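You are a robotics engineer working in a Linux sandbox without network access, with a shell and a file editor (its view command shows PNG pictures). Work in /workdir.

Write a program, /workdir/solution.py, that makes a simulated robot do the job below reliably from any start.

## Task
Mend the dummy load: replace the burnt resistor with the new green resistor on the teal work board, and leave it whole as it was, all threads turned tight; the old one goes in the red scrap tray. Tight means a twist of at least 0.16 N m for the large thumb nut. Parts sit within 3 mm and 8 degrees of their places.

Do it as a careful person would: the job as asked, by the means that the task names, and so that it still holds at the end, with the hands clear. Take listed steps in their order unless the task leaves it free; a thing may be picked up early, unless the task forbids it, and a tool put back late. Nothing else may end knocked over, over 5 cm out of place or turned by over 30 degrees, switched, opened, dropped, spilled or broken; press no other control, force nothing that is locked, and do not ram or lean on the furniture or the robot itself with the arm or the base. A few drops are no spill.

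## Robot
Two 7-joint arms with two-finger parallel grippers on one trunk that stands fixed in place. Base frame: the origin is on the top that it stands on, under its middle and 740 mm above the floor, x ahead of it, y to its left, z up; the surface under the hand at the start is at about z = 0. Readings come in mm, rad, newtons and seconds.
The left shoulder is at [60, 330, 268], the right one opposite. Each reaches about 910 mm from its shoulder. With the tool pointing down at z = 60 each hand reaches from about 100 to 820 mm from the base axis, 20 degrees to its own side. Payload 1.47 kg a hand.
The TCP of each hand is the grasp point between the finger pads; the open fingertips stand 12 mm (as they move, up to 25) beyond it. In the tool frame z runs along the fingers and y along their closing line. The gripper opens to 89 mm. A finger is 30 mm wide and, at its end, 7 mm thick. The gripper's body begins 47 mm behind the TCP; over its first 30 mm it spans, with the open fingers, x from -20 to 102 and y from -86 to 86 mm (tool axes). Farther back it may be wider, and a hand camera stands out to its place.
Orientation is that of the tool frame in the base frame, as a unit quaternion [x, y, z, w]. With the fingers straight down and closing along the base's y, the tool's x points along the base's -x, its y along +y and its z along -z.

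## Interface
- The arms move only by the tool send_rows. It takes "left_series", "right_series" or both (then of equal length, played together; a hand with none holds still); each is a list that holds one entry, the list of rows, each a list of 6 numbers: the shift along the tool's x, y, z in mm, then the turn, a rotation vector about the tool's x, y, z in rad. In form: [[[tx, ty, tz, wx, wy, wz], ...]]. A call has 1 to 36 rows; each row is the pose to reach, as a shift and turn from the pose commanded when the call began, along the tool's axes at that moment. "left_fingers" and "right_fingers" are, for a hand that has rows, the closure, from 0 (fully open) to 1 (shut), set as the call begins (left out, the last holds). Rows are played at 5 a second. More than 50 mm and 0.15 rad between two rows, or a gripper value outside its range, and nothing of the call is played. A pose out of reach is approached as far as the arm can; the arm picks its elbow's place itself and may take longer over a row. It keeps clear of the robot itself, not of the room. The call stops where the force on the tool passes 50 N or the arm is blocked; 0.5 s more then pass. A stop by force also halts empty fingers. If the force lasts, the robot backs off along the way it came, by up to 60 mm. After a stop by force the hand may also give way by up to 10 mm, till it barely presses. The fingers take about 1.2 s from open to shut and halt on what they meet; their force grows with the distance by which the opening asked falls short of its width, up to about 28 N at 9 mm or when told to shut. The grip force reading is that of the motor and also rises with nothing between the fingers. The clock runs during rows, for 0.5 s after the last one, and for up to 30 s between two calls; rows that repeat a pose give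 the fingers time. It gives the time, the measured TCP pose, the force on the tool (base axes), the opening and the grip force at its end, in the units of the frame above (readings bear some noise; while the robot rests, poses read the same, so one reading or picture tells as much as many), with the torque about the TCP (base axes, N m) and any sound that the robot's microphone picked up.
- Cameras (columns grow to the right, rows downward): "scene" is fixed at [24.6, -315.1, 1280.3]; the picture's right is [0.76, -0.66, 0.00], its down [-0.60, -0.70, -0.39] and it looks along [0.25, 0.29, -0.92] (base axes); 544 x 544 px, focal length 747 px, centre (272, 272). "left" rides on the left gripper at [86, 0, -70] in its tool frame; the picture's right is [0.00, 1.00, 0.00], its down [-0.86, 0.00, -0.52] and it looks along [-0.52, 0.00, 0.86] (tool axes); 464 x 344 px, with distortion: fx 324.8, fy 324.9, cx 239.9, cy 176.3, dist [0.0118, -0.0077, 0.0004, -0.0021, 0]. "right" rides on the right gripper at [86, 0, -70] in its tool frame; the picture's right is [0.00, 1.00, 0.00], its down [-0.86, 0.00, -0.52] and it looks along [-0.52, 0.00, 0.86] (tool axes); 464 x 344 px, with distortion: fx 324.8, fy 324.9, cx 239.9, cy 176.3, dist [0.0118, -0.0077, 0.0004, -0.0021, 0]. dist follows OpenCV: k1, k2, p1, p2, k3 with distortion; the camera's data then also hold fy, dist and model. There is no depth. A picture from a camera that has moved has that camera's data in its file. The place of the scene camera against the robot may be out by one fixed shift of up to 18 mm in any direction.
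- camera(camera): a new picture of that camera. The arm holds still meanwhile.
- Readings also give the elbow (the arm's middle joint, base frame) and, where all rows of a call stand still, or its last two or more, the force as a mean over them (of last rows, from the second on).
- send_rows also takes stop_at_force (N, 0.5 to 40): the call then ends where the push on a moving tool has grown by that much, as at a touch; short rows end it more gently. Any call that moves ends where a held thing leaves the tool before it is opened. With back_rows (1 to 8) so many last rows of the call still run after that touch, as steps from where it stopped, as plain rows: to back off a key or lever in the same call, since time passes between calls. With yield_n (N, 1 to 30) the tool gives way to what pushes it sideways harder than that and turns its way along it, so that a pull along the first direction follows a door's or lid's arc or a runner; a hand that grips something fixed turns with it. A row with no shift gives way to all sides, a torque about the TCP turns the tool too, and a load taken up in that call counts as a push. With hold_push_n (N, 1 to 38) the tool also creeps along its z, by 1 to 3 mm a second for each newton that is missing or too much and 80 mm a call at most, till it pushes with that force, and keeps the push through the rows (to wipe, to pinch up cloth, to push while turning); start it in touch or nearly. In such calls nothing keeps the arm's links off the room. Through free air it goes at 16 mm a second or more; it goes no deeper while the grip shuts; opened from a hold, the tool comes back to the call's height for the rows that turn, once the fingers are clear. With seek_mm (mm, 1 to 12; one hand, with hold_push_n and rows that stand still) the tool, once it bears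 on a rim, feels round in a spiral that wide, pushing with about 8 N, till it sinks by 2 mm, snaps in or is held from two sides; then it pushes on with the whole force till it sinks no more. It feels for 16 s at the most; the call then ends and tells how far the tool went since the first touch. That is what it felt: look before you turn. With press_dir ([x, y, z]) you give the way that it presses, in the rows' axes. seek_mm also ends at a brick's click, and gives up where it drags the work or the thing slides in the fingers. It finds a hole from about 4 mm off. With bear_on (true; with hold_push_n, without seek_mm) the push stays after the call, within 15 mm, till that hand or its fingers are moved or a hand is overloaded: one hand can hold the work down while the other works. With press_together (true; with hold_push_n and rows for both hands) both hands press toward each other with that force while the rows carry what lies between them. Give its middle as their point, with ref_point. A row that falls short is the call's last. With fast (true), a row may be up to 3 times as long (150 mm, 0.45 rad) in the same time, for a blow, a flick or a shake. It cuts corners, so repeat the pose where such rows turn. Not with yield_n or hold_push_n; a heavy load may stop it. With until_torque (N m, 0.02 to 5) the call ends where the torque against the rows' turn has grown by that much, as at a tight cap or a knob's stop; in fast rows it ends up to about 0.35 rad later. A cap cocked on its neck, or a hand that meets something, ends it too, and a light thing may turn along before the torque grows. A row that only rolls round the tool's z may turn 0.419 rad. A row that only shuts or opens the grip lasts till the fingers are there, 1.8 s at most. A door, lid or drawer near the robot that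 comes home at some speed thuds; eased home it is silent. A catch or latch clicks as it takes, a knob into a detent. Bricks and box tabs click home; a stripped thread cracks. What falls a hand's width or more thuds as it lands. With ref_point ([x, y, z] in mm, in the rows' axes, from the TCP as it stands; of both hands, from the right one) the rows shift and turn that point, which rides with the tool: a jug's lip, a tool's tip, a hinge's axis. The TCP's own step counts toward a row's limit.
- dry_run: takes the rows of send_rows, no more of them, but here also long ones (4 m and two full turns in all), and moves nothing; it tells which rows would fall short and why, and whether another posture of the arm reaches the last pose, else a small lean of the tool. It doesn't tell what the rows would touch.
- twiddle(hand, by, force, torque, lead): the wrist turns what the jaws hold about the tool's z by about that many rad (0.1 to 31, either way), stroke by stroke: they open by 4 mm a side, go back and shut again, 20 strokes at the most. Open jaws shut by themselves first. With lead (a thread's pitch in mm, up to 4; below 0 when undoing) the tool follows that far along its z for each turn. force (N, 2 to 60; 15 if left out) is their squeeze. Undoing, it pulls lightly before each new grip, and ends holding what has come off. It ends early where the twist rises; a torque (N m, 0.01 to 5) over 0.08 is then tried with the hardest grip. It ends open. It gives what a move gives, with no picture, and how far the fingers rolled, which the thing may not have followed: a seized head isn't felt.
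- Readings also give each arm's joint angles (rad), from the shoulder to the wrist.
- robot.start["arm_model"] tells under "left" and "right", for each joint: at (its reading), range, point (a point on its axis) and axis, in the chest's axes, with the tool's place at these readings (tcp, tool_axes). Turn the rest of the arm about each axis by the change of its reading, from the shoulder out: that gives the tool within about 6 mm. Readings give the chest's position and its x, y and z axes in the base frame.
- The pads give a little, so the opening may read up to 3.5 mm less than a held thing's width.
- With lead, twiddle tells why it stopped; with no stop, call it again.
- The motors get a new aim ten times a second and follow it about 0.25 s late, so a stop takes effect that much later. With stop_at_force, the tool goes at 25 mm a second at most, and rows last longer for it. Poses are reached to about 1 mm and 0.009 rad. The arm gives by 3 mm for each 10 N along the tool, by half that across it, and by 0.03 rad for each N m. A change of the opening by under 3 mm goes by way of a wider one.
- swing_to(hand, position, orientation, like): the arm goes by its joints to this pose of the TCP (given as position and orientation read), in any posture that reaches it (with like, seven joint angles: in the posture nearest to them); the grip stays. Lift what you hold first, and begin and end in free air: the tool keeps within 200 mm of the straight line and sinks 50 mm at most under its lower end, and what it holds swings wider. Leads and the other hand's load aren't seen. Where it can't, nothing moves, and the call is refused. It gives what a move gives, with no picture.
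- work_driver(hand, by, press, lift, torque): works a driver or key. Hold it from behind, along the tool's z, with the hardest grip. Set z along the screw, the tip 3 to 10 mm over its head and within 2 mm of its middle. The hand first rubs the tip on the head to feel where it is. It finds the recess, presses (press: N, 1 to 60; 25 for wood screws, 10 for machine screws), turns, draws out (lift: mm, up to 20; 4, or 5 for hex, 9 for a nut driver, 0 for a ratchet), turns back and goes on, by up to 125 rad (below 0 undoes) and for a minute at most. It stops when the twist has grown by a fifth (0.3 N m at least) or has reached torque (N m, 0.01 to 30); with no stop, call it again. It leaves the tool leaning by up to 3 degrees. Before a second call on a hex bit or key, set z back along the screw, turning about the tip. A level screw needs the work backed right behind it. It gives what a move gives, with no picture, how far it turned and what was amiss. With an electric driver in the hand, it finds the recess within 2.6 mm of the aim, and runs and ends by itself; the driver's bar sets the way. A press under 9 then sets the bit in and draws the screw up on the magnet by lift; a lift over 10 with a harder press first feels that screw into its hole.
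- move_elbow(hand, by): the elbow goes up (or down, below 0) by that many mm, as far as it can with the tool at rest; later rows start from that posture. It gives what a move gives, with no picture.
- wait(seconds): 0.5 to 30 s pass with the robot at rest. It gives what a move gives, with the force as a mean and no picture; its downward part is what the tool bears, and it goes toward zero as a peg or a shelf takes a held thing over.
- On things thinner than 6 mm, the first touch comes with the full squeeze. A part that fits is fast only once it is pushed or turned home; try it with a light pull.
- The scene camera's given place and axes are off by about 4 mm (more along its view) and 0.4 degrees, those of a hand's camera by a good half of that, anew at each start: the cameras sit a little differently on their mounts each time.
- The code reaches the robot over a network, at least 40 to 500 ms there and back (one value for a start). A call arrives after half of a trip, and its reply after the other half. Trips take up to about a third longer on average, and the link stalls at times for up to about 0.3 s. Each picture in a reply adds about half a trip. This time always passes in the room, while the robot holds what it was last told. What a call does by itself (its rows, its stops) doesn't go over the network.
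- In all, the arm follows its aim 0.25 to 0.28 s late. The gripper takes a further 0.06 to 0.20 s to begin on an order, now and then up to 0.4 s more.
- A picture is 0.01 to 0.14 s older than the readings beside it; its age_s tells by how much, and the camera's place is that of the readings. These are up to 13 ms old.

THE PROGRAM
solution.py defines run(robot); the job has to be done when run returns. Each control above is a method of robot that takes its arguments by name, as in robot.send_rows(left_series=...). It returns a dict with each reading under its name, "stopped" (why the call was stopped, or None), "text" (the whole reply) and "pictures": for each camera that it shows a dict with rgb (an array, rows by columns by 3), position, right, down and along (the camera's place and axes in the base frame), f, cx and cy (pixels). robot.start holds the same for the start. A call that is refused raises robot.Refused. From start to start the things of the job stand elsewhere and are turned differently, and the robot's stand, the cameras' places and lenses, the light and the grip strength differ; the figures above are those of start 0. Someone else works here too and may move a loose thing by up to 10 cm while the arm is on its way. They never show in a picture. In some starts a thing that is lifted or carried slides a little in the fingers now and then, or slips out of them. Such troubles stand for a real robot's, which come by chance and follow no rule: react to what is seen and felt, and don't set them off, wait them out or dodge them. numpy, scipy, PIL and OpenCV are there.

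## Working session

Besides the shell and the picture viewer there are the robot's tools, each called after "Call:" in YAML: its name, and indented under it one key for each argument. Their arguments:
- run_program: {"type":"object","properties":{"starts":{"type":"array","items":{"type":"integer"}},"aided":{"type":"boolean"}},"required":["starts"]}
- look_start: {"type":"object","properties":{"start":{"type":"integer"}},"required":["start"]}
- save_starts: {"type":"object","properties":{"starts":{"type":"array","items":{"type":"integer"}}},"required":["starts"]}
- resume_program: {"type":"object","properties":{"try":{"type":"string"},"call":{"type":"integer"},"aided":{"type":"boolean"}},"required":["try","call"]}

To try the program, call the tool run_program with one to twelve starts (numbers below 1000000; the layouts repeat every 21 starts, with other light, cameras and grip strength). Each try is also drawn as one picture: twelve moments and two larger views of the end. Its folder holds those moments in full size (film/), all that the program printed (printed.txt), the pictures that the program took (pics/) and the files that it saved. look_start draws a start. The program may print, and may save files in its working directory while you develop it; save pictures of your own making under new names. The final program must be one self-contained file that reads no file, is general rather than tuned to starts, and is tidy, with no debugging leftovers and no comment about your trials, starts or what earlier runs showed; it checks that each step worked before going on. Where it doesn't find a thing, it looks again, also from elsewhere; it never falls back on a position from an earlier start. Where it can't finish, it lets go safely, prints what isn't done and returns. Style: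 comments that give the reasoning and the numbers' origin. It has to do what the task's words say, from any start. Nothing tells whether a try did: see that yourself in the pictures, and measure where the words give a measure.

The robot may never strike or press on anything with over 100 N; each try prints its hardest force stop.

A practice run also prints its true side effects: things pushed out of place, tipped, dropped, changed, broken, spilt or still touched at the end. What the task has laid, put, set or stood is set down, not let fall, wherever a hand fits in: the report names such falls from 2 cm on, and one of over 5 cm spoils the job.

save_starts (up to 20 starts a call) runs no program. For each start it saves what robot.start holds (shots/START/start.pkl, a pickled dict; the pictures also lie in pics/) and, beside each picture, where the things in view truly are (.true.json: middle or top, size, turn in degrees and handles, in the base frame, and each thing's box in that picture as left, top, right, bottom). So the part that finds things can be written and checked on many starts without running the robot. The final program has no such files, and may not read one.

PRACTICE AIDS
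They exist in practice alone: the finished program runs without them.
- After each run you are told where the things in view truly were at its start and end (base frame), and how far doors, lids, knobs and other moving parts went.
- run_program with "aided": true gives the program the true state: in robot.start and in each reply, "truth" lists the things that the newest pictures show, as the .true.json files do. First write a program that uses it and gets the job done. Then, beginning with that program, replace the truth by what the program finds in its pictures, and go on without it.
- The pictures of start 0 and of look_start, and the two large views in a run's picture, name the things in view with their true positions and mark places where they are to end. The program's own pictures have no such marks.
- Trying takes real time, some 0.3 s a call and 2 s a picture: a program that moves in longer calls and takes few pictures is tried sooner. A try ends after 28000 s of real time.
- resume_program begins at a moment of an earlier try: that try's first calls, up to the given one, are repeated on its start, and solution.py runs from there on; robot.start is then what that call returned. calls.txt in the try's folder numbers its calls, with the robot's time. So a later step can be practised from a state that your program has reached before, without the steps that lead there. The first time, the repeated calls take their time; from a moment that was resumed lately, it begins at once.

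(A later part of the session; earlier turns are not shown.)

```bash
cd /workdir && cat src/a_head.py src/c_arm.py
```

```text
"""Mend the dummy load: swap its burnt resistor for the new one and close it up again.

The left arm does the work, guided by its own camera; the right one is parked.
    1. Survey the board, and calibrate the hand camera on the load's two thumb nuts.
    2. Undo both nuts, lift off the cover, and lay them on free spots of the board.
    3. Tell the burnt resistor by its colour, pull it, and stand it in the scrap tray.
    4. Plug in the new one, put the cover back, run both nuts down and measure them tight.
Things get moved and grips can slip, so every part is looked at again until the fingers shut on
it, and is measured in the hand before it is fitted. One that is lost is sought anew, and stood
up if it has fallen over.

Units are mm, rad, N and N m; places are in the base frame. Sizes and heights were measured on
the parts; where the parts stand is always taken from the pictures.
"""
import contextlib
import functools
import itertools
from collections import namedtuple

import cv2
import numpy as np
from scipy.optimize import least_squares
from scipy.spatial.transform import Rotation

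UP = np.array([0.0, 0.0, 1.0])

# Heights above the table top.
BOARD_TOP = 9.0
TRAY_FLOOR = 13.0
BASE_TOP = 33.0       # the load's black base: resistors and cover stand on it
SOCKET_RIM = 45.0
COVER_TOP = 103.0
STUD_TIP = 119.0

# The load's plan: offsets along its length from its middle.
BASE_SIZE = (180.0, 76.0)
PLUG = 16.0           # stands out at one end
STUDS = (-43.0, 43.0)
SOCKETS = (-62.0, -24.0, 24.0, 62.0)
THREAD_LENGTH = 6.0   # a nut rises this far before it comes off, by 1 mm a turn
PITCH = 1.0

# A part's middle, and its axis (round parts) or its long direction (oblong ones).
Pose = namedtuple("Pose", "centre axis")


class Setback(Exception):
    """A part did not get where it should; another go may do it."""


class Trouble(Exception):
    """A step cannot be finished."""


def turn(vector):
    return Rotation.from_rotvec(vector).as_matrix()


def unit(vector):
    return vector / np.maximum(np.linalg.norm(vector, axis=-1, keepdims=True), 1e-9)


def heading(vector):
    return np.arctan2(vector[1], vector[0])


def tilt_of(axis):
    return np.arccos(np.clip(axis[2], -1, 1))


def level(angle):
    """The level unit vector of that heading."""
    return np.array([np.cos(angle), np.sin(angle), 0.0])


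def at_height(point, z):
    return np.array([point[0], point[1], z], float)


def gap(a, b):
    """Distance as seen from above."""
    return np.linalg.norm(np.asarray(a)[..., :2] - np.asarray(b)[..., :2], axis=-1)


def wrap(angle):
    return (angle + np.pi) % (2 * np.pi) - np.pi



# ---------------------------------------------------------------------------------------------
# The arm. Yaw is the heading of the tool's x, the camera's side; at pitch 0 it points down.
# ---------------------------------------------------------------------------------------------

SHOULDER = np.array([60.0, 330.0, 268.0])
FULL_OPENING = 89.0
EMPTY = 8.0         # fingers that shut further hold nothing: no part is that thin
TRAVEL = 215.0      # the empty hand moves about at this height, well over the studs
WRIST_SWING = 2.35  # the last joint turns 3.05 each way; the rest is left for the elbow's play
WRIST_BACK = 247.0  # from the TCP to the wrist,
WRIST_RANGE = (170.0, 650.0)  # which can be this far from the shoulder, as seen from above

# The hand camera in the tool frame, as the robot's description gives it.
CAMERA_PLACE = np.array([86.0, 0.0, -70.0])
CAMERA_TILT = np.arctan2(0.5171, 0.8559)
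CAMERA_AXES = turn([0, -CAMERA_TILT, 0]) @ np.array([[0, -1, 0], [1, 0, 0], [0, 0, 1]])


def tool_axes(yaw, pitch=0.0):
    return turn(yaw * UP) @ np.diag([1.0, -1.0, -1.0]) @ turn([0, pitch, 0])


def outward(place):
    """The yaw at which the wrist is in the middle of its range over that place."""
    return heading(place - SHOULDER)


def within_wrist(yaw, place):
    """Of the yaws that give this heading, the one that the wrist can reach there."""
    return outward(place) + wrap(yaw - outward(place))


def easy_yaw(yaw, place):
    """The nearest yaw that leaves the wrist some play there."""
    return np.clip(yaw, outward(place) - WRIST_SWING, outward(place) + WRIST_SWING)


def nearest_yaw(line, place):
    """Of the two yaws along a line of that heading, the one that is easier on the wrist."""
    return outward(place) + wrap(2 * (line - outward(place))) / 2


def park_right_arm(robot):
    """Stand the right arm up at its own side, out of the way of the left one and the cameras."""
    angles = [0.8, 0.1, -0.75, 0.9, 0.0, 1.7, -2.5]  # these hold its hand some 600 mm over the table
    model = robot.start["arm_model"]["right"]
    axes, shift = np.eye(3), np.array(robot.start["chest position"], float)
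    for axis, point, now, then in zip(model["axis"], model["point"], model["at"], angles):
        joint = turn(unit(np.array(axis)) * (then - now))
        axes, shift = axes @ joint, shift + axes @ (point - joint @ point)
    orientation = Rotation.from_matrix(axes @ np.array(model["tool_axes"]).T).as_quat()
    robot.swing_to(hand="right", position=(axes @ model["tcp"] + shift).tolist(),
                   orientation=orientation.tolist(), like=angles)


class Arm:
    """The left arm and its camera.

    Rows count from the pose last commanded, and each move lands about 0.6 mm off it at random.
    So that pose is tracked here; taking it from the readings would add these errors up.
    """

    def __init__(self, robot):
        self.robot, self.reading = robot, robot.start
        self.held_width = None       # the opening on the part in hand, if there is one
        self.mount = np.zeros(6)     # the camera's shift (mm) and turn (rad) from its given place
        self.board_tint = None
        self.resync()

    def measured(self):
        return (np.array(self.reading["left_position"]),
                Rotation.from_quat(self.reading["left_orientation"]).as_matrix())

    def resync(self):
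        """After most stops the robot's aim is wherever the tool got to."""
        self.position, axes = self.measured()
        rough = outward(self.position) + self.reading["left_joint angles"][6]
        self.yaw = rough + wrap(heading(axes[:, 1]) + np.pi / 2 - rough)
        self.pitch = np.arctan2(axes[2, 0], -axes[2, 2])
        self.adrift = True  # any sideways lean of that aim goes untracked

    def swing(self, position, yaw, pitch, like):
        orientation = Rotation.from_matrix(tool_axes(yaw, pitch)).as_quat()
        self.reading = self.robot.swing_to(hand="left", position=position.tolist(),
                                           orientation=orientation.tolist(), like=[float(a) for a in like])
        self.position, self.yaw, self.pitch, self.adrift = position, yaw, pitch, False

    def get_ready(self):
        """Take the posture, elbow up and wrist centred, from which rows reach the whole board."""
        place = SHOULDER + [300, -200, 60]
        if self.position[2] < TRAVEL + 60:  # a swing may sink and stray, so it only starts from high up
            self.travel(place, outward(place))
        self.swing(place, outward(place), 0.0, [-outward(place), -0.3, 0, 2.2, 0, 1.3, 0])

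    def aim(self):
        return np.r_[self.position, self.yaw, self.pitch]

    def rows_through(self, aims):
        back = tool_axes(self.yaw, self.pitch).T
        return [np.r_[back @ (aim[:3] - self.position), Rotation.from_matrix(back @ tool_axes(*aim[3:])).as_rotvec()]
                for aim in aims]

    def reaches(self, position, yaw, pitch):
        """Whether the arm can travel over that pose and come down to it."""
        over = np.r_[at_height(position, TRAVEL), yaw, pitch]
        rows = self.rows_through([*np.linspace(self.aim(), over, 7)[1:], np.r_[position, yaw, pitch]])
        return "every row is in reach" in self.robot.dry_run(left_series=[np.array(rows).tolist()])["text"]

    def play(self, rows, position, yaw, pitch, **options):
        """Send rows that end at that pose. Returns whether a touch or a twist stopped them."""
        self.reading = self.robot.send_rows(left_series=[np.asarray(rows, float).tolist()], **options)
        stopped, reached = self.reading["stopped"], self.measured()[0]
        if stopped and "row's line" in stopped:
            way = position - self.position
            share = np.clip((reached - self.position) @ way / max(way @ way, 1e-6), 0, 1)
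            self.position = self.position + share * way
        elif stopped or np.linalg.norm(reached - position) > 8:
            self.resync()
        else:
            self.position, self.yaw, self.pitch = position, yaw, pitch
        expected = stopped and ("row's line" in stopped or "until_torque" in options)
        if stopped and not expected:
            self.reading = self.robot.wait(seconds=1.0)  # let emptied fingers close before judging
        if self.held_width and self.reading["left_width"] < EMPTY:
            self.held_width = None
            raise Setback("it slipped out of the fingers")
        if stopped and not expected:
            raise Setback(stopped)
        return bool(stopped)

    def move(self, position=None, yaw=None, pitch=None, step=None, guard=None):
        """Go straight to a pose, `step` mm a row. Returns whether `guard` newtons stopped it."""
        start = self.aim()
        goal = np.r_[self.position if position is None else position,
                     self.yaw if yaw is None else yaw, self.pitch if pitch is None else pitch]
        way = goal - start
        length, angle = np.linalg.norm(way[:3]), np.linalg.norm(way[3:])
        step = step or (30 if self.held_width else 45)
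        count = int(max(1, np.ceil(length / step), np.ceil(angle / 0.14)))
        if count > 33 or angle > 3:  # too many rows for one call, or a turn that is ambiguous
            middle = start + way / 2
            return (self.move(middle[:3], *middle[3:], step, guard)
                    or self.move(goal[:3], *goal[3:], step, guard))
        easing = [1 - 0.25 / count] if length / count > 15 else []
        rows = self.rows_through([start + share * way for share in [*np.arange(1, count) / count, *easing, 1, 1]])
        return self.play(rows, goal[:3], *goal[3:], **({"stop_at_force": guard} if guard else {}))

    def roll(self, angle, rise=0.0, **options):
        """Turn the upright tool anticlockwise as seen from above, and rise meanwhile."""
        count = int(abs(angle) / 0.4) + 1
        rows = np.outer(np.arange(1, count + 1) / count, [0, 0, -rise, 0, 0, -angle])
        return self.play(rows, self.position + rise * UP, self.yaw + angle, 0.0, **options)

    def rise(self, height=TRAVEL):
        if self.position[2] < height - 1:
            self.move(at_height(self.position, height))

    def travel(self, position, yaw, pitch=0.0):
        """Rise first, and then go across."""
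        self.rise(min(position[2], TRAVEL))
        if self.adrift:  # a swing to the same pose makes the aim known again
            with contextlib.suppress(self.robot.Refused):
                self.swing(self.position, self.yaw, self.pitch, self.reading["left_joint angles"])
        if not np.allclose(self.aim(), np.r_[position, yaw, pitch], atol=0.002):
            self.move(position, yaw, pitch)

    def open(self, width):
        self.held_width = None
        self.play([np.zeros(6)], self.position, self.yaw, self.pitch, left_fingers=max(0.0, 1 - width / FULL_OPENING))

    def shut(self):
        opening = self.reading["left_width"]
        self.play([np.zeros(6)], self.position, self.yaw, self.pitch, left_fingers=1.0)
        if self.reading["left_width"] < EMPTY:
            self.open(opening)
            raise Setback("the fingers did not shut on it")
        self.held_width = self.reading["left_width"]

    def twiddle(self, **options):
        self.reading = self.robot.twiddle(hand="left", **options)
        self.resync()

    def camera_pose(self, position, axes):
        """From the tool's pose: the place that comes with a picture is 2 mm out in the base frame."""
        return position + axes @ (CAMERA_PLACE + self.mount[:3]), axes @ turn(self.mount[3:]) @ CAMERA_AXES

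    def look(self):
        picture = self.robot.camera(camera="left")["pictures"]["left"]
        tool = self.measured()
        return View(picture, *self.camera_pose(*tool), self.board_tint, tool)

    def look_down(self, eye, yaw=0.0):
        """A picture from that place, with the camera pointing straight down."""
        self.travel(eye - tool_axes(yaw, CAMERA_TILT) @ CAMERA_PLACE, yaw, CAMERA_TILT)
        return self.look()

    def calibrate(self, marks, spots):
        """Find the camera's true mount from (view, number, pixel) sightings of fixed spots.

        The spots' heights are known; their rough places are refined with it and returned.
        """
        def misses(x):
            self.mount = x[:6]
            spots[:, :2] = x[6:].reshape(-1, 2)
            for view, _, _ in marks:
                view.eye, view.axes = self.camera_pose(*view.tool)
            seen = [view.project(spots[number]) - pixel for view, number, pixel in marks]
            # Outlines are good to 0.3 px; the mount is given to about 2.5 mm and 0.005 rad.
            return np.r_[np.ravel(seen) / 0.3, x[:3] / 2.5, x[3:6] / 0.005]

        start = np.r_[np.zeros(6), spots[:, :2].ravel()]
        misses(least_squares(misses, start, x_scale="jac", loss="soft_l1", f_scale=3).x)
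        return spots
```

```bash
cd /workdir && cat src/e_job.py
```

```text
# ---------------------------------------------------------------------------------------------
# The job
# ---------------------------------------------------------------------------------------------

TRIES = 12
CARRY = 150.0                # underside of a carried part: it clears the studs even if it slides
STROKE = 2 * WRIST_SWING     # of the wrist, on a nut
STROKE_RISE = PITCH * STROKE / (2 * np.pi)
STROKE_OPENING = 36.0        # 5 mm on each side of a nut
TIGHT = 0.27                 # the 0.16 N m asked for, and three times the noise of the wrist's reading
# Sockets, holes and nuts have about 1 mm of play. After a miss the aim is moved round by this.
NUDGES = [(0, 0), (0, 0), (1.2, 0), (-1.2, 0), (0, 1.2), (0, -1.2), (1.5, 1.5), (-1.5, 1.5), (-1.5, -1.5), (1.5, -1.5)]


class Job:
    def __init__(self, robot):
        self.robot = robot
        self.arm = Arm(robot)
        self.bench = Bench(self.arm)
        self.held = None   # the part last gripped,
        self.grasp = None  # how it was taken,
        self.grip = None   # and its pose in the tool frame, for as long as it is carried

    def steps(self):
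        bench = self.bench
        return [
            ("find the parts", self.look_round),
            ("take off the first nut", lambda: self.bring(bench.nuts[0], self.lay_down)),
            ("take off the second nut", lambda: self.bring(bench.nuts[1], self.lay_down)),
            ("take off the cover", self.take_off_cover),
            ("take out the burnt resistor", self.take_out_burnt),
            ("plug in the new resistor", lambda: self.bring(bench.new, self.plug_in)),
            ("put the cover back", lambda: self.bring(bench.cover, self.put_cover_on)),
            ("screw on and tighten the first nut", lambda: self.bring(bench.nuts[0], self.screw_on)),
            ("screw on and tighten the second nut", lambda: self.bring(bench.nuts[1], self.screw_on)),
            ("check the closed load", self.check_load),
            ("leave the burnt resistor in the scrap tray", self.check_scrap),
        ]

    # Taking and putting

    def bring(self, part, put):
        """Pick the part up and put(part) it; after any setback find it again and start over."""
        bench = self.bench
        for _ in range(TRIES):
            try:
                if self.arm.held_width:  # it is askew or would not go in: take it and the load afresh
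                    self.empty_hand()
                    bench.find(bench.load)
                self.arm.get_ready()  # rows let the elbow drift, which costs reach
                bench.find(part)
                if part is not bench.burnt or not bench.in_tray(part):
                    self.pick_up(part)
                    put(part)
                return
            except Setback as setback:
                print(f"The {part.name}: {setback}. Trying again.")
        raise Trouble(f"the {part.name} did not get there in {TRIES} tries")

    def empty_hand(self):
        """Set down what is carried. A nut that is still on its thread is only let go."""
        if self.arm.held_width and self.grip:
            self.lay_down(self.held)
        elif self.arm.held_width:
            self.arm.open(STROKE_OPENING)

    def reach_for(self, part):
        """Bring the open fingers round the part, watching on the way down that it stays put."""
        arm, bench = self.arm, self.bench
        for _ in range(3):
            grasp = bench.in_reach(part.pose, bench.grasps(part))
            if grasp is None:
                raise Trouble(f"the {part.name} is out of reach")
            part.missed.append(grasp)
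            arm.open(opening_for(grasp))
            arm.travel(at_height(part.pose.centre + grasp.offset, TRAVEL), grasp.yaw, grasp.pitch)
            # First stop: the fingertips 12 mm over its top.
            over = part.block()[2] + 12 + FINGER_REACH - (part.pose.centre + grasp.offset)[2]
            for height in (over, 0):
                if arm.move(part.pose.centre + grasp.offset + height * UP, guard=6):
                    bench.take_stock(part)
                    break
                # One in a socket is placed by the load, and is hard to see among its neighbours.
                if not bench.in_socket(part) and not bench.stays(part):
                    break
            else:
                return grasp
            bench.find(part)
        raise Setback("the fingers could not get round it")

    def pick_up(self, part):
        arm, bench = self.arm, self.bench
        self.held, self.grasp, self.grip = part, self.reach_for(part), None
        if bench.stud_under(part, part.pose) is not None:
            self.unscrew(part)
        else:
            arm.shut()
        position, axes = arm.measured()
        self.grip = Pose(axes.T @ (part.pose.centre - position), axes.T @ self.grasp.axis)
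        start = arm.position
        if arm.move(start + 25 * UP, guard=15):
            arm.move(start, guard=4)
            arm.open(opening_for(self.grasp))
            raise Setback("it is caught on something")
        part.missed = []
        if part is bench.cover:
            bench.load.kind, bench.load.pose = OPEN_LOAD, Pose(bench.on_load(0, BASE_TOP), bench.load.pose.axis)
        arm.move(at_height(start, self.carry_height(part)))
        squarely = -4.5 < arm.held_width - part.width < 2.5  # the pads may give by 3.5 mm
        if not (squarely and (part.kind.upright(part.pose.axis) or part is bench.burnt)):
            raise Setback("it has to be stood up first")

    def carry_height(self, part):
        return CARRY + part.kind.stand + np.linalg.norm(self.grip.centre)

    def carry(self, part, place, yaw, pitch=0.0):
        """Take the part over that place.

        A fall onto the load would do the most harm, so the part comes to it and leaves it from the
        side, and is turned at the end that is further from it.
        """
        arm, load = self.arm, self.bench.load.pose
        way = [at_height(end, self.carry_height(part)) for end in (arm.position, place)]
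        near, far = sorted(way, key=lambda end: gap(end, load.centre))
        if covers(load, BASE_SIZE, near) and not covers(load, BASE_SIZE, far):
            across = np.cross(UP, load.axis)
            way.insert(1, near + np.copysign(80, (far - near) @ across) * across)
        meanwhile = yaw if far is way[0] else arm.yaw
        for point in way:
            arm.travel(point, easy_yaw(meanwhile, point))
        arm.travel(way[-1], yaw, pitch)

    def measure_grip(self, part):
        """See how the part sits in the fingers now; it may have slid down in them."""
        view = self.arm.look()
        position, axes = view.tool
        centre, axis = position + axes @ self.grip.centre, axes @ self.grip.axis
        # Its colour shows the slide to a few mm; its edges settle the matter.
        slid = sorted((Pose(centre - slide * UP, axis) for slide in range(-9, 28, 3)),
                      key=lambda pose: -view.match(part.kind, pose))
        pose, support = max((fit(view, part.kind.outline, guess, (1, 1, 3), (0, 0, 1), axes, (6, 4, 3, 2, 2))
                             for guess in [Pose(centre, axis), *slid[:3]]), key=lambda result: result[1])
        if support < part.sure:
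            raise Setback("it sits askew in the fingers")
        self.grip = Pose(axes.T @ (pose.centre - position), axes.T @ pose.axis)

    def tcp_for(self, centre):
        """Where the TCP must be for the held part's middle to be there."""
        return centre - tool_axes(self.arm.yaw, self.arm.pitch) @ self.grip.centre

    def touch_down(self, part, pose):
        """Lower the part until it bears, and let go."""
        tcp = self.tcp_for(pose.centre)
        if not (self.arm.move(tcp + 10 * UP, guard=4) or self.arm.move(tcp - 15 * UP, step=3, guard=3)):
            raise Setback("there was nothing under it")
        self.release(part, pose)

    def release(self, part, pose):
        self.arm.open(self.arm.held_width + 14)  # much wider, and the fingers could wedge in the tray
        part.pose, self.grip = pose, None

    def lay_down(self, part):
        """Set the part on a free spot of the board, as near to upright as the hand can turn it."""
        bench = self.bench
        pose, yaw, pitch = bench.spot(part, self.grip)
        self.carry(part, pose.centre, yaw, pitch)
        self.touch_down(part, pose)
        bench.find(part)
        if bench.floor_under(part, part.pose.centre) != BOARD_TOP:
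            raise Setback("it did not stay on the board")

    def insert(self, part, centre, yaw, depth, in_view=0.0):
        """Lower the part into its seat, whose rim it meets `depth` mm before it is home.

        From `in_view` mm over home upward, nothing stands between it and the camera.
        """
        arm = self.arm
        self.carry(part, centre, yaw)
        self.measure_grip(part)
        for nudge in NUDGES:
            aim = centre + [*nudge, 0]
            arm.move(self.tcp_for(aim) + (max(depth, in_view) + 6) * UP, guard=6)
            self.measure_grip(part)
            tcp = self.tcp_for(aim)
            if not (arm.move(tcp + (depth + 4) * UP, guard=6) or arm.move(tcp - 6 * UP, step=2.5, guard=6.5)):
                break
            short = arm.measured()[0][2] - tcp[2]
            if abs(short) < 4:
                return
            if short < 0:
                break
            arm.move(arm.position + 5 * UP)
        raise Setback("it would not go home")

    # The steps

    def look_round(self):
        park_right_arm(self.robot)
        self.arm.get_ready()
        self.bench.survey(self.robot.start["pictures"]["scene"])

    def unscrew(self, nut):
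        """Undo the nut between the open fingers, stroke by stroke, and end up holding it."""
        arm = self.arm
        arm.roll(outward(nut.pose.centre) - WRIST_SWING - arm.yaw)
        for _ in range(14):  # the thread's six turns take eight strokes
            arm.shut()
            arm.roll(STROKE, STROKE_RISE)
            nut.pose = Pose(nut.pose.centre + STROKE_RISE * UP, UP)
            if nut.pose.centre[2] > NUT_LOOSE - 0.5:  # it is off when a light pull lifts it
                start = arm.position
                if not arm.move(start + 4 * UP, step=0.5, guard=3):
                    nut.pose = Pose(nut.pose.centre + 4 * UP, UP)
                    return
                arm.move(start)
            arm.open(STROKE_OPENING)
            arm.roll(-STROKE)
        raise Setback("it does not come off its stud")

    def take_off_cover(self):
        bench = self.bench
        bench.find(bench.load)
        self.bring(bench.cover, self.lay_down)

    def take_out_burnt(self):
        bench = self.bench
        for _ in range(3):
            view = bench.find(bench.load)
            occupants = [bench.occupant(view, socket) for socket in SOCKETS]
            if occupants.count(RESISTOR) == len(SOCKETS) - 1 and BURNT in occupants:
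                break
        else:
            raise Trouble("no single resistor in the load looks burnt")
        bench.socket = SOCKETS[occupants.index(BURNT)]
        bench.burnt.pose = bench.seat(bench.socket)
        try:
            self.bring(bench.burnt, self.put_in_tray)
        except Trouble as trouble:  # lost scrap is no reason to leave the load open
            print(f"Left until the end: {trouble}.")
            self.empty_hand()
        if bench.occupant(bench.find(bench.load), bench.socket) is not None:
            raise Trouble("the burnt resistor's socket is not empty")

    def put_in_tray(self, part):
        bench, tray = self.bench, self.bench.tray
        self.carry(part, tray.pose.centre, bench.fixed_yaw(tray))
        for _ in range(TRIES):
            bench.find(tray)
            axis = tool_axes(bench.fixed_yaw(tray)) @ self.grip.axis
            centre = at_height(tray.pose.centre, TRAY_FLOOR + part.kind.height(axis))
            self.carry(part, centre, bench.fixed_yaw(tray))
            # A last look with the resistor's foot still well over the rim.
            if not self.arm.move(self.tcp_for(centre) + 45 * UP, guard=4) and bench.stays(tray):
                break
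        else:
            raise Setback("the tray does not stay put")
        self.touch_down(part, Pose(centre, axis))
        bench.find(tray)
        bench.find(part)
        if not bench.in_tray(part):
            raise Setback("it is not in the tray")

    def plug_in(self, part):
        bench = self.bench
        centre = bench.seat(bench.socket).centre
        yaw = nearest_yaw(heading(bench.load.pose.axis), centre)
        self.insert(part, centre, yaw, SOCKET_RIM - BASE_TOP, in_view=STUD_TIP - BASE_TOP)
        self.release(part, Pose(centre, UP))
        bench.find(part)
        if not bench.in_socket(part):
            raise Setback("it is not in its socket")

    def put_cover_on(self, cover):
        bench, load = self.bench, self.bench.load
        centre = at_height(load.pose.centre, COVER_TOP)
        # Its top is 2 mm thick and goes over the studs.
        self.insert(cover, centre, within_wrist(heading(load.pose.axis), centre), STUD_TIP - COVER_TOP + 2)
        self.release(cover, Pose(centre, load.pose.axis))
        bench.find(cover)
        if np.linalg.norm(cover.pose.centre - centre) > 2.5:
            raise Setback("it does not sit on the load")
        load.kind, load.pose = SHUT_LOAD, Pose(centre, load.pose.axis)

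    def screw_on(self, nut):
        arm, bench = self.arm, self.bench
        centre = bench.on_load(STUDS[bench.nuts.index(nut)], NUT_LOOSE)
        middle = outward(centre)
        self.insert(nut, centre, easy_yaw(arm.yaw, centre), STUD_TIP - (NUT_LOOSE - NUT.stand))
        # The stud holds it now. Grip it anew about the stud's axis and run it down.
        self.release(nut, Pose(centre, UP))
        arm.move(centre + nut.grip * UP)
        for _ in range(12):
            arm.roll(middle + WRIST_SWING - arm.yaw)
            arm.shut()
            sink = min(STROKE_RISE, arm.position[2] - NUT_HOME - nut.grip)
            snug = arm.roll(-STROKE, -sink, until_torque=0.1)  # running free it takes under 0.05
            arm.open(STROKE_OPENING)
            if snug:
                break
        else:
            raise Setback("its thread does not catch")
        nut.pose = Pose(at_height(centre, NUT_HOME), UP)
        for _ in range(4):
            arm.move(nut.pose.centre + nut.grip * UP, middle)
            arm.twiddle(by=6, torque=TIGHT, lead=PITCH)
            if self.bears_twist(nut):
                self.confirm_home(nut)
                return
        raise Setback("it does not get tight")

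    def bears_twist(self, nut):
        """Turn on in small steps; returns whether the wrist has read a tight nut six times.

        The fingers' jolts on the nut's eight flats can end a twiddle early, so its word is not
        enough. They ride over a tight nut, with a peak of twist just past each flat.
        """
        arm, steps, step, proofs = self.arm, 64, 0.05, 0  # that is four flats
        arm.move(nut.pose.centre + nut.grip * UP, outward(nut.pose.centre) + steps * step / 2)
        arm.shut()
        for _ in range(steps):
            arm.roll(-step)
            proofs += arm.reading["left_wrist_torque"][2] > TIGHT
            if proofs == 6:
                break
        arm.open(STROKE_OPENING)
        return proofs == 6

    def confirm_home(self, nut):
        self.bench.find(nut)
        if self.bench.stud_under(nut, nut.pose) is None or nut.pose.centre[2] > NUT_HOME + 2.5:
            raise Setback("it is not down on the cover")

    def check_load(self):
        self.bench.find(self.bench.load)
        for nut in self.bench.nuts:
            self.confirm_home(nut)

    def check_scrap(self):
        self.bench.find(self.bench.tray)
        self.bring(self.bench.burnt, self.put_in_tray)  # only a look, if it is still there

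    def stand_clear(self):
        """Set down anything still held, and take the hand away."""
        for _ in range(2):
            with contextlib.suppress(Setback, Trouble, self.robot.Refused):
                self.empty_hand()
        with contextlib.suppress(Setback, self.robot.Refused):
            if self.arm.held_width:  # no better place: let go wherever it first bears
                self.arm.move(at_height(self.arm.position, FINGER_REACH), guard=3)
                self.release(self.held, self.held.pose)
            self.arm.rise(TRAVEL + 60)


def run(robot):
    job = Job(robot)
    steps = job.steps()
    for number, (_, step) in enumerate(steps):
        try:
            step()
        except Exception as reason:  # whatever it is, the hand must not be left in the work
            print(f"Stopped: {reason}. Not done: " + "; ".join(name for name, _ in steps[number:]) + ".")
            break
    else:
        print("The dummy load is mended, and the burnt resistor is in the scrap tray.")
    job.stand_clear()
```

```bash
cd /workdir && cat src/d_bench.py
```

```text
# ---------------------------------------------------------------------------------------------
# The bench: where the parts are, and where there is room
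# ---------------------------------------------------------------------------------------------

NUT_HOME = COVER_TOP + NUT.stand          # height of a nut's middle when it is screwed down,
NUT_LOOSE = NUT_HOME + THREAD_LENGTH      # and when it only rests on the start of the thread
LOOKOUT = 450.0                           # from this height the camera sees the board's whole depth

FINGER_REACH = 25.0  # of the tips beyond the TCP, when the fingers are nearly shut
PAD = 18.0           # round parts are held this far beyond the TCP, so that the tips clear the board
CLEARANCE = 22.0     # the fingers open by this much more than what they take
STEP = np.pi / 12    # between the yaws, and between the pitches, that are considered
PITCHES = STEP * np.arange(-3, 5)  # they span over a quarter turn, enough to stand a fallen part up

# offset: of the TCP from the part's middle; width: of the part between the fingers; axis: the
# part's, toward the end that is to be its top; rights: whether it has room to right a fallen part.
Grasp = namedtuple("Grasp", "offset yaw pitch width axis rights")


class Part:
    """A thing of the job. `sure` is the share of its outline that a close look must confirm.

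    Upright, it is gripped across `width`, with the TCP `grip` mm above its pose's centre.
    """

    def __init__(self, name, kind, sure, width=0.0, grip=0.0):
        self.name, self.kind, self.sure, self.width, self.grip = name, kind, sure, width, grip
        self.opening = width + CLEARANCE
        self.pose = None  # as last seen
        self.missed = []  # grasps that did not work where it is now

    def block(self):
        """(pose, plan size, top) of a box round it."""
        kind, (centre, axis) = self.kind, self.pose
        top = centre[2] + (kind.height(-axis) if isinstance(kind, Round) else 0)
        return Pose(centre, level(heading(axis))), kind.plan(axis), top


def covers(pose, size, place):
    offset = (place - pose.centre) @ turn(heading(pose.axis) * UP)
    return bool(np.all(np.abs(offset[:2]) < np.array(size) / 2))


def spread(*spans):
    """Points that fill a box, at most 10 mm apart."""
    ticks = [np.linspace(low, high, int(np.ceil((high - low) / 10)) + 1) for low, high in spans]
    return np.stack(np.meshgrid(*ticks), -1).reshape(-1, len(spans))


@functools.cache
def hand_points(opening):
    """Points on the lower faces of the hand, in the tool frame."""
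    finger = opening / 2
    boxes = [(-15, 15, finger + 8, FINGER_REACH, 4), (-15, 15, finger + 12, 4, -18),  # fingers
             (-17, 17, finger + 32, -18, -43),                                        # knuckles
             (-20, 102, 86, -43, -73), (-50, 102, 86, -73, -110),                     # body and camera
             (-55, 55, 55, -110, -215), (-112, 112, 60, -215, -290)]                  # wrist
    return np.vstack([spread(xs, (-side, side), zs) for back, front, side, low, high in boxes
                      for xs, zs in (((back, front), (low, low)), ((back, back), (high, low)),
                                     ((front, front), (high, low)))])


def opening_for(grasp):
    return min(grasp.width + CLEARANCE, FULL_OPENING)


def sight_line(place, eye):
    return np.linspace(place, eye, 15)[2:]


def swing_limit(pitch):
    """Of the wrist. With the hand nearly flat, the forearm only stays well up near its middle."""
    return WRIST_SWING + 0.3 if pitch < 0.6 else 0.9


def underhang(part, grip, pitch):
    """How far the hand, at that pitch, reaches below the part that it holds."""
    axes = tool_axes(0, pitch)
    return -((hand_points(round(part.opening)) - grip.centre) @ axes[2]).min() - part.kind.height(axes @ grip.axis)


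def set_downs(part, grip):
    """(flaw, pitch, tilt at rest) of the ways to set down a part that is held so, the best first.

    The pitch is chosen to leave it as near upright as may be, and near one of its rests.
    """
    if isinstance(part.kind, Oblong):
        return [(0.0, 0.0, 0.0)]
    ways, upright = [], np.arctan2(grip.axis[0], -grip.axis[2])
    for pitch in np.clip(PITCHES + wrap(24 * upright) / 24, PITCHES[0], PITCHES[-1]).round(2):
        axis, fall = tool_axes(0, pitch) @ grip.axis, max(0, underhang(part, grip, pitch))
        rest = tilt_of(part.kind.settled(axis))
        if fall < 8:
            ways.append((30 * rest + 20 * abs(tilt_of(axis) - rest) + fall + 2 * abs(pitch), pitch, rest))
    return sorted(ways)


class Bench:
    """Finds the parts with the hand camera and keeps track of them."""

    def __init__(self, arm):
        self.arm = arm
        self.load = Part("dummy load", SHUT_LOAD, sure=0.45)
        self.tray = Part("scrap tray", TRAY, sure=0.35)
        self.cover = Part("cover", COVER, sure=0.55, width=46, grip=1)
        self.nuts = [Part(f"{which} nut", NUT, sure=0.5, width=25, grip=18) for which in ("first", "second")]
        self.new = Part("new resistor", RESISTOR, sure=0.45, width=19, grip=35)
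        self.burnt = Part("burnt resistor", BURNT, sure=0.55, width=19, grip=35)
        self.socket = None  # the burnt resistor's, as an offset along the load
        self.chart = None

    # Places on the load

    def on_load(self, offset, z):
        return at_height(self.load.pose.centre + offset * self.load.pose.axis, z)

    def seat(self, socket):
        return Pose(self.on_load(socket, BASE_TOP + RESISTOR.stand), UP)

    def in_socket(self, part):
        return (part in (self.new, self.burnt) and self.socket is not None and part.pose is not None
                and np.linalg.norm(part.pose.centre - self.seat(self.socket).centre) < 6)

    def in_tray(self, part):
        """Standing or lying in it. If the tray slopes off the board, it may topple onto the rim."""
        on_rim = not part.kind.upright(part.pose.axis) and part.block()[2] > self.tray.block()[2] + 8
        return self.floor_under(part, part.pose.centre) == TRAY_FLOOR and not on_rim

    def stud_under(self, part, pose):
        """The stud that the part must be on at this pose, if any."""
        on_top = part in self.nuts and pose.centre[2] > COVER_TOP and pose.axis[2] > 0.9
        return next((stud for stud in STUDS if on_top and gap(self.on_load(stud, 0), pose.centre) < 10), None)

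    def occupant(self, view, socket):
        """RESISTOR, BURNT or None: a good one shows its green side, the burnt one a brown cap."""
        seat = self.seat(socket)
        if view.match(RESISTOR, seat) > 0.45:
            return RESISTOR
        cap = arc(seat.centre + RESISTOR.stand * UP, UP, level(0), 5.0, 12)[0]
        return BURNT if view.has("brown", cap).mean() > 0.5 else None

    # The first look round

    def survey(self, scene):
        """Chart the board, find the load, the tray and the new resistor, and calibrate."""
        middle = self.board_in(scene)
        for _ in range(3):
            views = [self.arm.look_down(eye) for eye in self.lookouts(middle)[:3]]
            board = np.vstack([view.tint[teal(view.tint)] for view in views])
            if not len(board):
                middle = self.board_in(self.arm.robot.camera(camera="scene")["pictures"]["scene"])
                continue
            self.arm.board_tint = np.median(board, 0)
            for view in views:
                view.board_tint = self.arm.board_tint
            self.chart = Chart(views, middle)
            if gap(self.chart.middle, middle) < 60:
                break
            middle = self.chart.middle
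        if self.chart is None:
            raise Trouble("the teal board is not in sight")
        self.pick_out(self.load, views)
        self.calibrate(views)
        self.chart.explain(self.load.pose, np.add(BASE_SIZE, (2 * PLUG, 0)))
        for part in (self.tray, self.new):
            self.pick_out(part, views)
            self.chart.explain(*part.block()[:2])

    def board_in(self, scene):
        """The board's middle by the scene camera, which is good to some cm; else below the hand."""
        view = View(scene, np.array(scene["position"], float),
                    np.array([scene["right"], scene["down"], scene["along"]], float).T)
        mask = cv2.morphologyEx(teal(view.tint).astype(np.uint8), cv2.MORPH_OPEN, np.ones((5, 5), np.uint8))
        if np.count_nonzero(mask) < 1000:
            return at_height(self.arm.position, BOARD_TOP)
        points = view.on_level(np.argwhere(mask)[:, ::-1], BOARD_TOP)
        return np.percentile(points, [2, 98], axis=0).mean(0)  # the arms hide some of it

    @staticmethod
    def lookouts(middle):
        """Camera places; the first three see past the fingers to every spot on the board."""
        shifts = [(-20, 150), (-20, 0), (-20, -150), (120, -230), (120, 0), (120, 230), (-90, 80), (-90, -200)]
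        return [at_height(middle[:2] + shift, LOOKOUT) for shift in shifts]

    def pick_out(self, part, views):
        found = [entry for view in views for entry in self.candidates(part, view)]
        if found:
            self.note(part, max(found, key=lambda entry: entry[0])[1])
        else:
            self.find(part)

    def calibrate(self, views):
        """See both nuts from far, near and four sides: that fixes camera and load to 0.4 mm."""
        for _ in range(2):
            views = views + [self.arm.look_down(self.on_load(0, STUD_TIP + 200))]
            for yaw in np.linspace(1, -1, 4) * WRIST_SWING:
                self.arm.move(self.on_load(0, 175), outward(self.load.pose.centre) + yaw, 0.0)
                views.append(self.arm.look())
            marks = []
            for view in views:
                for guess in sightings(view, NUT, [COVER_TOP]):
                    stud = self.stud_under(self.nuts[0], guess)
                    if stud is not None:
                        pose, support = fit(view, NUT.outline, guess, (3, 3, 0))
                        if support > 0.6:
                            marks.append((view, STUDS.index(stud), view.project(pose.centre)))
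            if len(marks) >= 9:
                break
            views = []
            self.find(self.load)
        else:
            raise Trouble("the two thumb nuts are not to be seen on the load")
        spots = self.arm.calibrate(marks, np.array([self.on_load(stud, NUT_HOME) for stud in STUDS]))
        self.load.pose = Pose(at_height(spots.mean(0), COVER_TOP), unit(spots[1] - spots[0]))
        self.cover.pose = self.load.pose
        for nut, spot in zip(self.nuts, spots):
            nut.pose = Pose(spot, UP)

    # Finding a part

    def floor_under(self, part, place):
        """Height of what would bear the part there; None among the clutter beside the board."""
        if part is self.tray:
            return BOARD_TOP
        if part is not self.load:
            if part is not self.cover and covers(self.cover.pose, COVER.size, place):
                return self.cover.pose.centre[2]
            if covers(self.load.pose, BASE_SIZE, place):
                return BASE_TOP
            if covers(self.tray.pose, TRAY.size, place):
                return TRAY_FLOOR
        cell = self.chart.cell(place)
        return BOARD_TOP if self.chart.board[cell] else None if self.chart.clutter[cell] else 0.0

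    def twins(self, part):
        """Middles of the things that look just like the part."""
        if part in self.nuts:
            return [nut.pose.centre for nut in self.nuts if nut is not part and nut.pose]
        if part is self.new and self.socket is not None:
            return [self.seat(socket).centre for socket in SOCKETS if socket != self.socket]
        return []

    def candidates(self, part, view, guesses=()):
        """(score, pose, support) for each place where the view may show the part, best first."""
        def is_twin(place):
            sight = unit(place - view.eye)
            return any(np.linalg.norm(np.cross(twin - view.eye, sight)) < 12 for twin in self.twins(part))

        def may_rest(place, floor):
            round_about = place + 8 * np.array([level(quarter * np.pi / 2) for quarter in range(4)])
            return any(self.floor_under(part, spot) == floor for spot in round_about) and not is_twin(place)

        kind = part.kind
        floors = {0.0, BOARD_TOP, TRAY_FLOOR, BASE_TOP, self.cover.pose.centre[2] if self.cover.pose else 0.0}
        guesses = [*guesses, *sightings(view, kind, floors, may_rest)[:8]]
        fits = [fit(view, kind.outline, guess, (4, 4, 0), (0, 0, 12 if isinstance(kind, Round) else 3))
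                for guess in guesses]
        if part.width and not any(support >= part.sure for _, support in fits):  # it may be propped up
            fits += [fit(view, kind.outline, guess, (4, 4, 8), (8, 8, 8), reaches=(12, 8, 6, 4, 3, 2, 2))
                     for guess in guesses[:4]]
        found = []
        for pose, support in fits:
            match = view.match(kind, pose)
            in_view = view.shows(view.project(pose.centre), margin=15)
            if in_view and match > max(0.45, part.sure) and not is_twin(pose.centre):
                # Of poses that fit alike, the likelier is upright and rests on what is under it.
                upright = abs(pose.axis[2]) > 0.999
                borne = (round(pose.centre[2] - kind.height(pose.axis)) == self.floor_under(part, pose.centre)
                         and pose.axis @ kind.settled(pose.axis) > 0.999)
                # A nut on its head fits both ways up about as well; an upright one half as well inverted.
                inverted = not kind.reversible and pose.axis[2] < -0.999
                found.append((match * support * (1 + 0.15 * upright + 0.3 * borne + 0.6 * inverted), pose, support))
        return sorted(found, key=lambda entry: -entry[0])

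    def note(self, part, pose):
        """Keep the pose. A thing that looks the same both ways round keeps its sense."""
        if part.kind.reversible:
            sense = part.pose.axis if part.pose else level(outward(pose.centre)) + 2 * UP
            pose = Pose(pose.centre, pose.axis * (1 if pose.axis @ sense >= 0 else -1))
        if part is self.load and part.kind is SHUT_LOAD:
            self.cover.pose = pose
            if part.pose and gap(part.pose.centre, pose.centre) < 2:
                return  # within the cover's play on its studs: the load itself has not moved
        part.pose = pose

    def recognise(self, part, view):
        """Update the part's pose from a close look, if that shows it beyond doubt."""
        guesses = [part.pose]
        stud = self.stud_under(part, part.pose)
        if stud is not None:
            guesses = [Pose(self.on_load(stud, z), UP) for z in (NUT_HOME, NUT_LOOSE)]
        found = self.candidates(part, view, guesses)
        if not found or found[0][2] < part.sure:
            return False
        pose = found[0][1]
        stud = self.stud_under(part, pose)
        if stud is not None:  # its height is where the line of sight to it passes the stud
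            sight, axis = pose.centre - view.eye, self.on_load(stud, 0)
            share = (axis - view.eye)[:2] @ sight[:2] / (sight[:2] @ sight[:2])
            pose = Pose(at_height(axis, np.clip(view.eye[2] + share * sight[2], NUT_HOME, NUT_LOOSE)), UP)
        self.note(part, pose)
        return True

    def stays(self, part):
        """Whether a new look shows the part where it was, as far as other things let it be seen."""
        before, view = part.pose, self.arm.look()
        if not self.recognise(part, view):
            hidden = self.chart.room(self.blocks(part))(sight_line(before.centre, view.eye)) < 5
            return hidden or view.match(part.kind, before) > 0.35
        swing = np.linalg.norm(part.pose.axis - before.axis) * max(part.kind.plan(before.axis)) / 2
        return max(np.linalg.norm(part.pose.centre - before.centre), swing) < 4

    def confirm(self, part):
        """Look at the part from right above it, if need be from two sides. Returns the view of it."""
        arm, misses = self.arm, 0
        for _ in range(4):
            before = part.pose.centre
            yaw = self.view_yaw(part)
            if misses:
                yaw -= np.copysign(2.0, yaw - outward(before))
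            over = at_height(before, max(TRAVEL, arm.position[2]) if arm.held_width else TRAVEL)
            arm.travel(over + 20 * (part is self.cover) * level(yaw), yaw)  # so that both its ends show
            view = arm.look()
            if not self.recognise(part, view):
                misses += 1
                if misses == 2:
                    break
            elif gap(before, part.pose.centre) < 15:
                return view
        return None

    def find(self, part):
        """Look where the part was, then at the load, then all over. Returns the view of it."""
        if part.pose and not self.in_socket(part) and (view := self.confirm(part)):
            return view
        last = part.pose
        if isinstance(part.kind, Round):  # it may be in the load, or have been moved with it
            view = self.find(self.load)
            if self.socket is not None and self.occupant(view, self.socket) is part.kind:
                part.pose = self.seat(self.socket)
                return view
        nearby = [at_height(last.centre, 330)] if last else []
        for eye in nearby + self.lookouts(self.chart.middle):
            tried = []
            for _, pose, _ in self.candidates(part, self.arm.look_down(eye)):
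                in_range = 140 < gap(pose.centre, SHOULDER) < 720
                if in_range and len(tried) < 3 and all(gap(pose.centre, place) > 30 for place in tried):
                    tried.append(pose.centre)
                    self.note(part, pose)
                    if view := self.confirm(part):
                        return view
                    part.pose = last
        raise Trouble(f"the {part.name} is nowhere to be seen")

    def take_stock(self, part):
        """Look again at the loose things round the part: one may have been moved into the way."""
        for other in (self.tray, self.cover, self.new, *self.nuts):
            if other is not part and not self.in_socket(other) and gap(other.pose.centre, part.pose.centre) < 300:
                with contextlib.suppress(Trouble):
                    self.find(other)

    # Room for the hand

    def blocks(self, but):
        """The known things but one, as (pose, plan size, top)."""
        def post(offset, width, top):
            return Pose(self.on_load(offset, top), self.load.pose.axis), (width, width), top

        tray, load, loose = self.tray.pose, self.load.pose, (self.new, self.burnt, self.cover, *self.nuts)
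        return [self.tray.block(), (tray, np.subtract(TRAY.size, 12), TRAY_FLOOR),
                (load, np.add(BASE_SIZE, (2 * PLUG, 0)), BASE_TOP),
                *(post(socket, 27, SOCKET_RIM) for socket in SOCKETS),
                *(post(socket, 19, BASE_TOP + RESISTOR.length) for socket in SOCKETS if socket != self.socket),
                *(part.block() for part in loose if part.pose and part is not but),
                *(post(stud, 7, STUD_TIP) for stud in STUDS)]

    def fixed_yaw(self, part):
        """The yaw for a part that leaves no choice, else None."""
        centre, axis = part.pose
        if part is self.cover:
            return within_wrist(heading(axis), centre)
        if part is self.tray or self.in_socket(part):  # in the load the fingers only fit across the row
            return nearest_yaw(heading(axis if part is self.tray else self.load.pose.axis), centre)
        return outward(centre) if self.stud_under(part, part.pose) is not None else None

    def view_yaw(self, part):
        if part is self.load:  # from its side, where its resistors do not hide each other
            return nearest_yaw(heading(part.pose.axis) + np.pi / 2, part.pose.centre)
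        grasps = self.grasps(part)
        return (self.in_reach(part.pose, grasps[:12]) or grasps[0]).yaw

    def holds(self, part, pose):
        """(grasp, flaw) for each way to take a loose round part, whatever stands round it."""
        kind, (centre, axis) = part.kind, pose
        pitches, ends = PITCHES, [axis, -axis] if kind.reversible else [axis]
        if kind.upright(axis):
            pitches, ends = [0.0], [UP]
        yaws = within_wrist(heading(axis) + STEP * np.arange(24), centre)
        for yaw, pitch, end, aside in itertools.product(yaws, pitches, ends, (0, -10, 10)):
            swing, axes = abs(yaw - outward(centre)), tool_axes(yaw, pitch)
            # The fingers close on its flanks or on its ends, and either way they may be a little askew.
            slant = np.arcsin(min(1, abs(end @ axes[:, 1])))
            endwise, askew = slant > np.pi / 4, min(slant, np.pi / 2 - slant)
            if swing > swing_limit(pitch) or askew > min(0.55, 18 / kind.length):
                continue
            grip = Pose([aside, 0, PAD] - (0 if endwise else part.grip - PAD) * end @ axes, end @ axes)
            lift = max(0, underhang(part, grip, pitch) + 2)  # that keeps the hand 2 mm off the floor
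            if lift > 7:
                continue
            grip = Pose(grip.centre + lift * -UP @ axes, grip.axis)
            across = grip.axis[[0, 2, 1]]
            flaw = 1.5 * lift + 1.2 * abs(aside) + 3 * swing + 4 * abs(pitch) + 20 * askew + 5 * endwise
            chores, _, rest = set_downs(part, grip)[0]
            grasp = Grasp(-axes @ grip.centre, yaw, pitch, kind.height(across) + kind.height(-across), end,
                          rights=rest < min(map(tilt_of, ends)) - 0.3)
            yield grasp, flaw + chores * (endwise or part is not self.burnt)  # scrap need not stand

    def grasps(self, part, pose=None):
        """The ways to take the part, best first: clear of other things, and with it in sight."""
        if pose is None:
            pose, yaw = part.pose, self.fixed_yaw(part)
            if yaw is not None:
                return [Grasp(part.grip * UP, yaw, 0.0, part.width, pose.axis if part is self.cover else UP, False)]
        room, rated = self.chart.room(self.blocks(part)), []
        for grasp, flaw in self.holds(part, pose):
            tcp, axes = pose.centre + grasp.offset, tool_axes(grasp.yaw, grasp.pitch)
            hand = room(tcp + hand_points(round(opening_for(grasp))) @ axes.T)
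            sight = room(sight_line(pose.centre, tcp + axes @ CAMERA_PLACE))
            missed = sum(abs(grasp.yaw - old.yaw) + abs(grasp.pitch - old.pitch) < 0.5 for old in part.missed)
            cramped = 15 * (4 - hand) if hand < 4 else 0  # from the first cell on, that outweighs all else
            merit = min(hand, 20) - cramped + 0.5 * np.clip(sight, -5, 15) - flaw - 20 * missed
            rated.append((merit, grasp._replace(rights=grasp.rights and not cramped)))
        return [grasp for _, grasp in sorted(rated, key=lambda entry: -entry[0])]

    def in_reach(self, pose, grasps):
        return next((grasp for grasp in grasps
                     if self.arm.reaches(pose.centre + grasp.offset, grasp.yaw, grasp.pitch)), None)

    def spots(self, part, grip, pitch):
        """(pose, yaw) for each spot to lay the part at, the roomiest and handiest first.

        grip is its pose in the tool frame, and pitch the hand's when it lets go.
        """
        kind, axes, blocks = part.kind, tool_axes(0, pitch), self.blocks(part)
        axis = kind.settled(axes @ grip.axis)
        if part in self.nuts and self.socket is None and kind.upright(axis):  # keep the cover its room
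            for pose, _ in self.spots(self.cover, Pose(self.cover.grip * UP, level(0)), 0.0)[:1]:
                blocks.append((pose, COVER.size, pose.centre[2]))
        room = self.chart.room(blocks)

        # All as seen from the board under the part's middle, at yaw 0.
        middle = (BOARD_TOP + kind.height(axis)) * UP
        points = np.vstack([hand_points(round(part.opening)), sight_line(grip.centre, CAMERA_PLACE)])
        hand = middle + (points - grip.centre) @ axes.T
        length, width = kind.plan(axis)
        foot = spread((-length / 2, length / 2), (-width / 2, width / 2), (0.5, 0.5)) @ turn(heading(axis) * UP).T

        places, spots = self.chart.places, []
        places = places[(gap(places, SHOULDER) > 280) & (gap(places, SHOULDER) < 660)]
        for yaw in heading(self.load.pose.axis) + np.pi / 4 * np.arange(8):
            swing = np.abs(wrap(yaw - heading((places - SHOULDER).T)))
            wrist = gap(places - WRIST_BACK * np.sin(pitch) * level(yaw), SHOULDER)
            handy = (swing < swing_limit(pitch)) & (wrist > WRIST_RANGE[0]) & (wrist < WRIST_RANGE[1])
            near = places[handy]
            for_hand, for_foot = (room(near[:, None] + shape @ turn(yaw * UP).T) for shape in (hand, foot))
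            # Well away from the other things it neither hides them nor is in the way of taking them.
            merit = (np.minimum(for_hand, 25) + 0.4 * np.minimum(for_foot, 60) - 2 * swing[handy]
                     - 0.03 * gap(near, self.load.pose.centre) - 0.3 * np.maximum(gap(near, SHOULDER) - 570, 0))
            fits = np.minimum(for_hand, for_foot) > 3
            spots += [(score, Pose(place + middle, turn(yaw * UP) @ axis), within_wrist(yaw, place))
                      for score, place in zip(merit[fits], near[fits])]
        # Spots next to a better one are left out: if that will not do, neither will they.
        distinct = {}
        for _, pose, yaw in sorted(spots, key=lambda spot: -spot[0]):
            distinct.setdefault((*pose.centre[:2] // 48, round(yaw, 1)), (pose, yaw))
        return list(distinct.values())

    def spot(self, part, grip):
        """(pose, yaw, pitch) for setting the part down: upright, or else where it can be righted."""
        def can_right(pose):
            return self.in_reach(pose, [grasp for grasp in self.grasps(part, pose) if grasp.rights][:3])

        for _, pitch, rest in set_downs(part, grip):
            spots = self.spots(part, grip, pitch)
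            promising = (spot for spot in spots if rest and can_right(spot[0]))
            for pose, yaw in itertools.chain(promising, spots):
                if self.arm.reaches(pose.centre - tool_axes(yaw, pitch) @ grip.centre, yaw, pitch):
                    return pose, yaw, pitch
        raise Trouble(f"there is no free spot in reach for the {part.name}")
```

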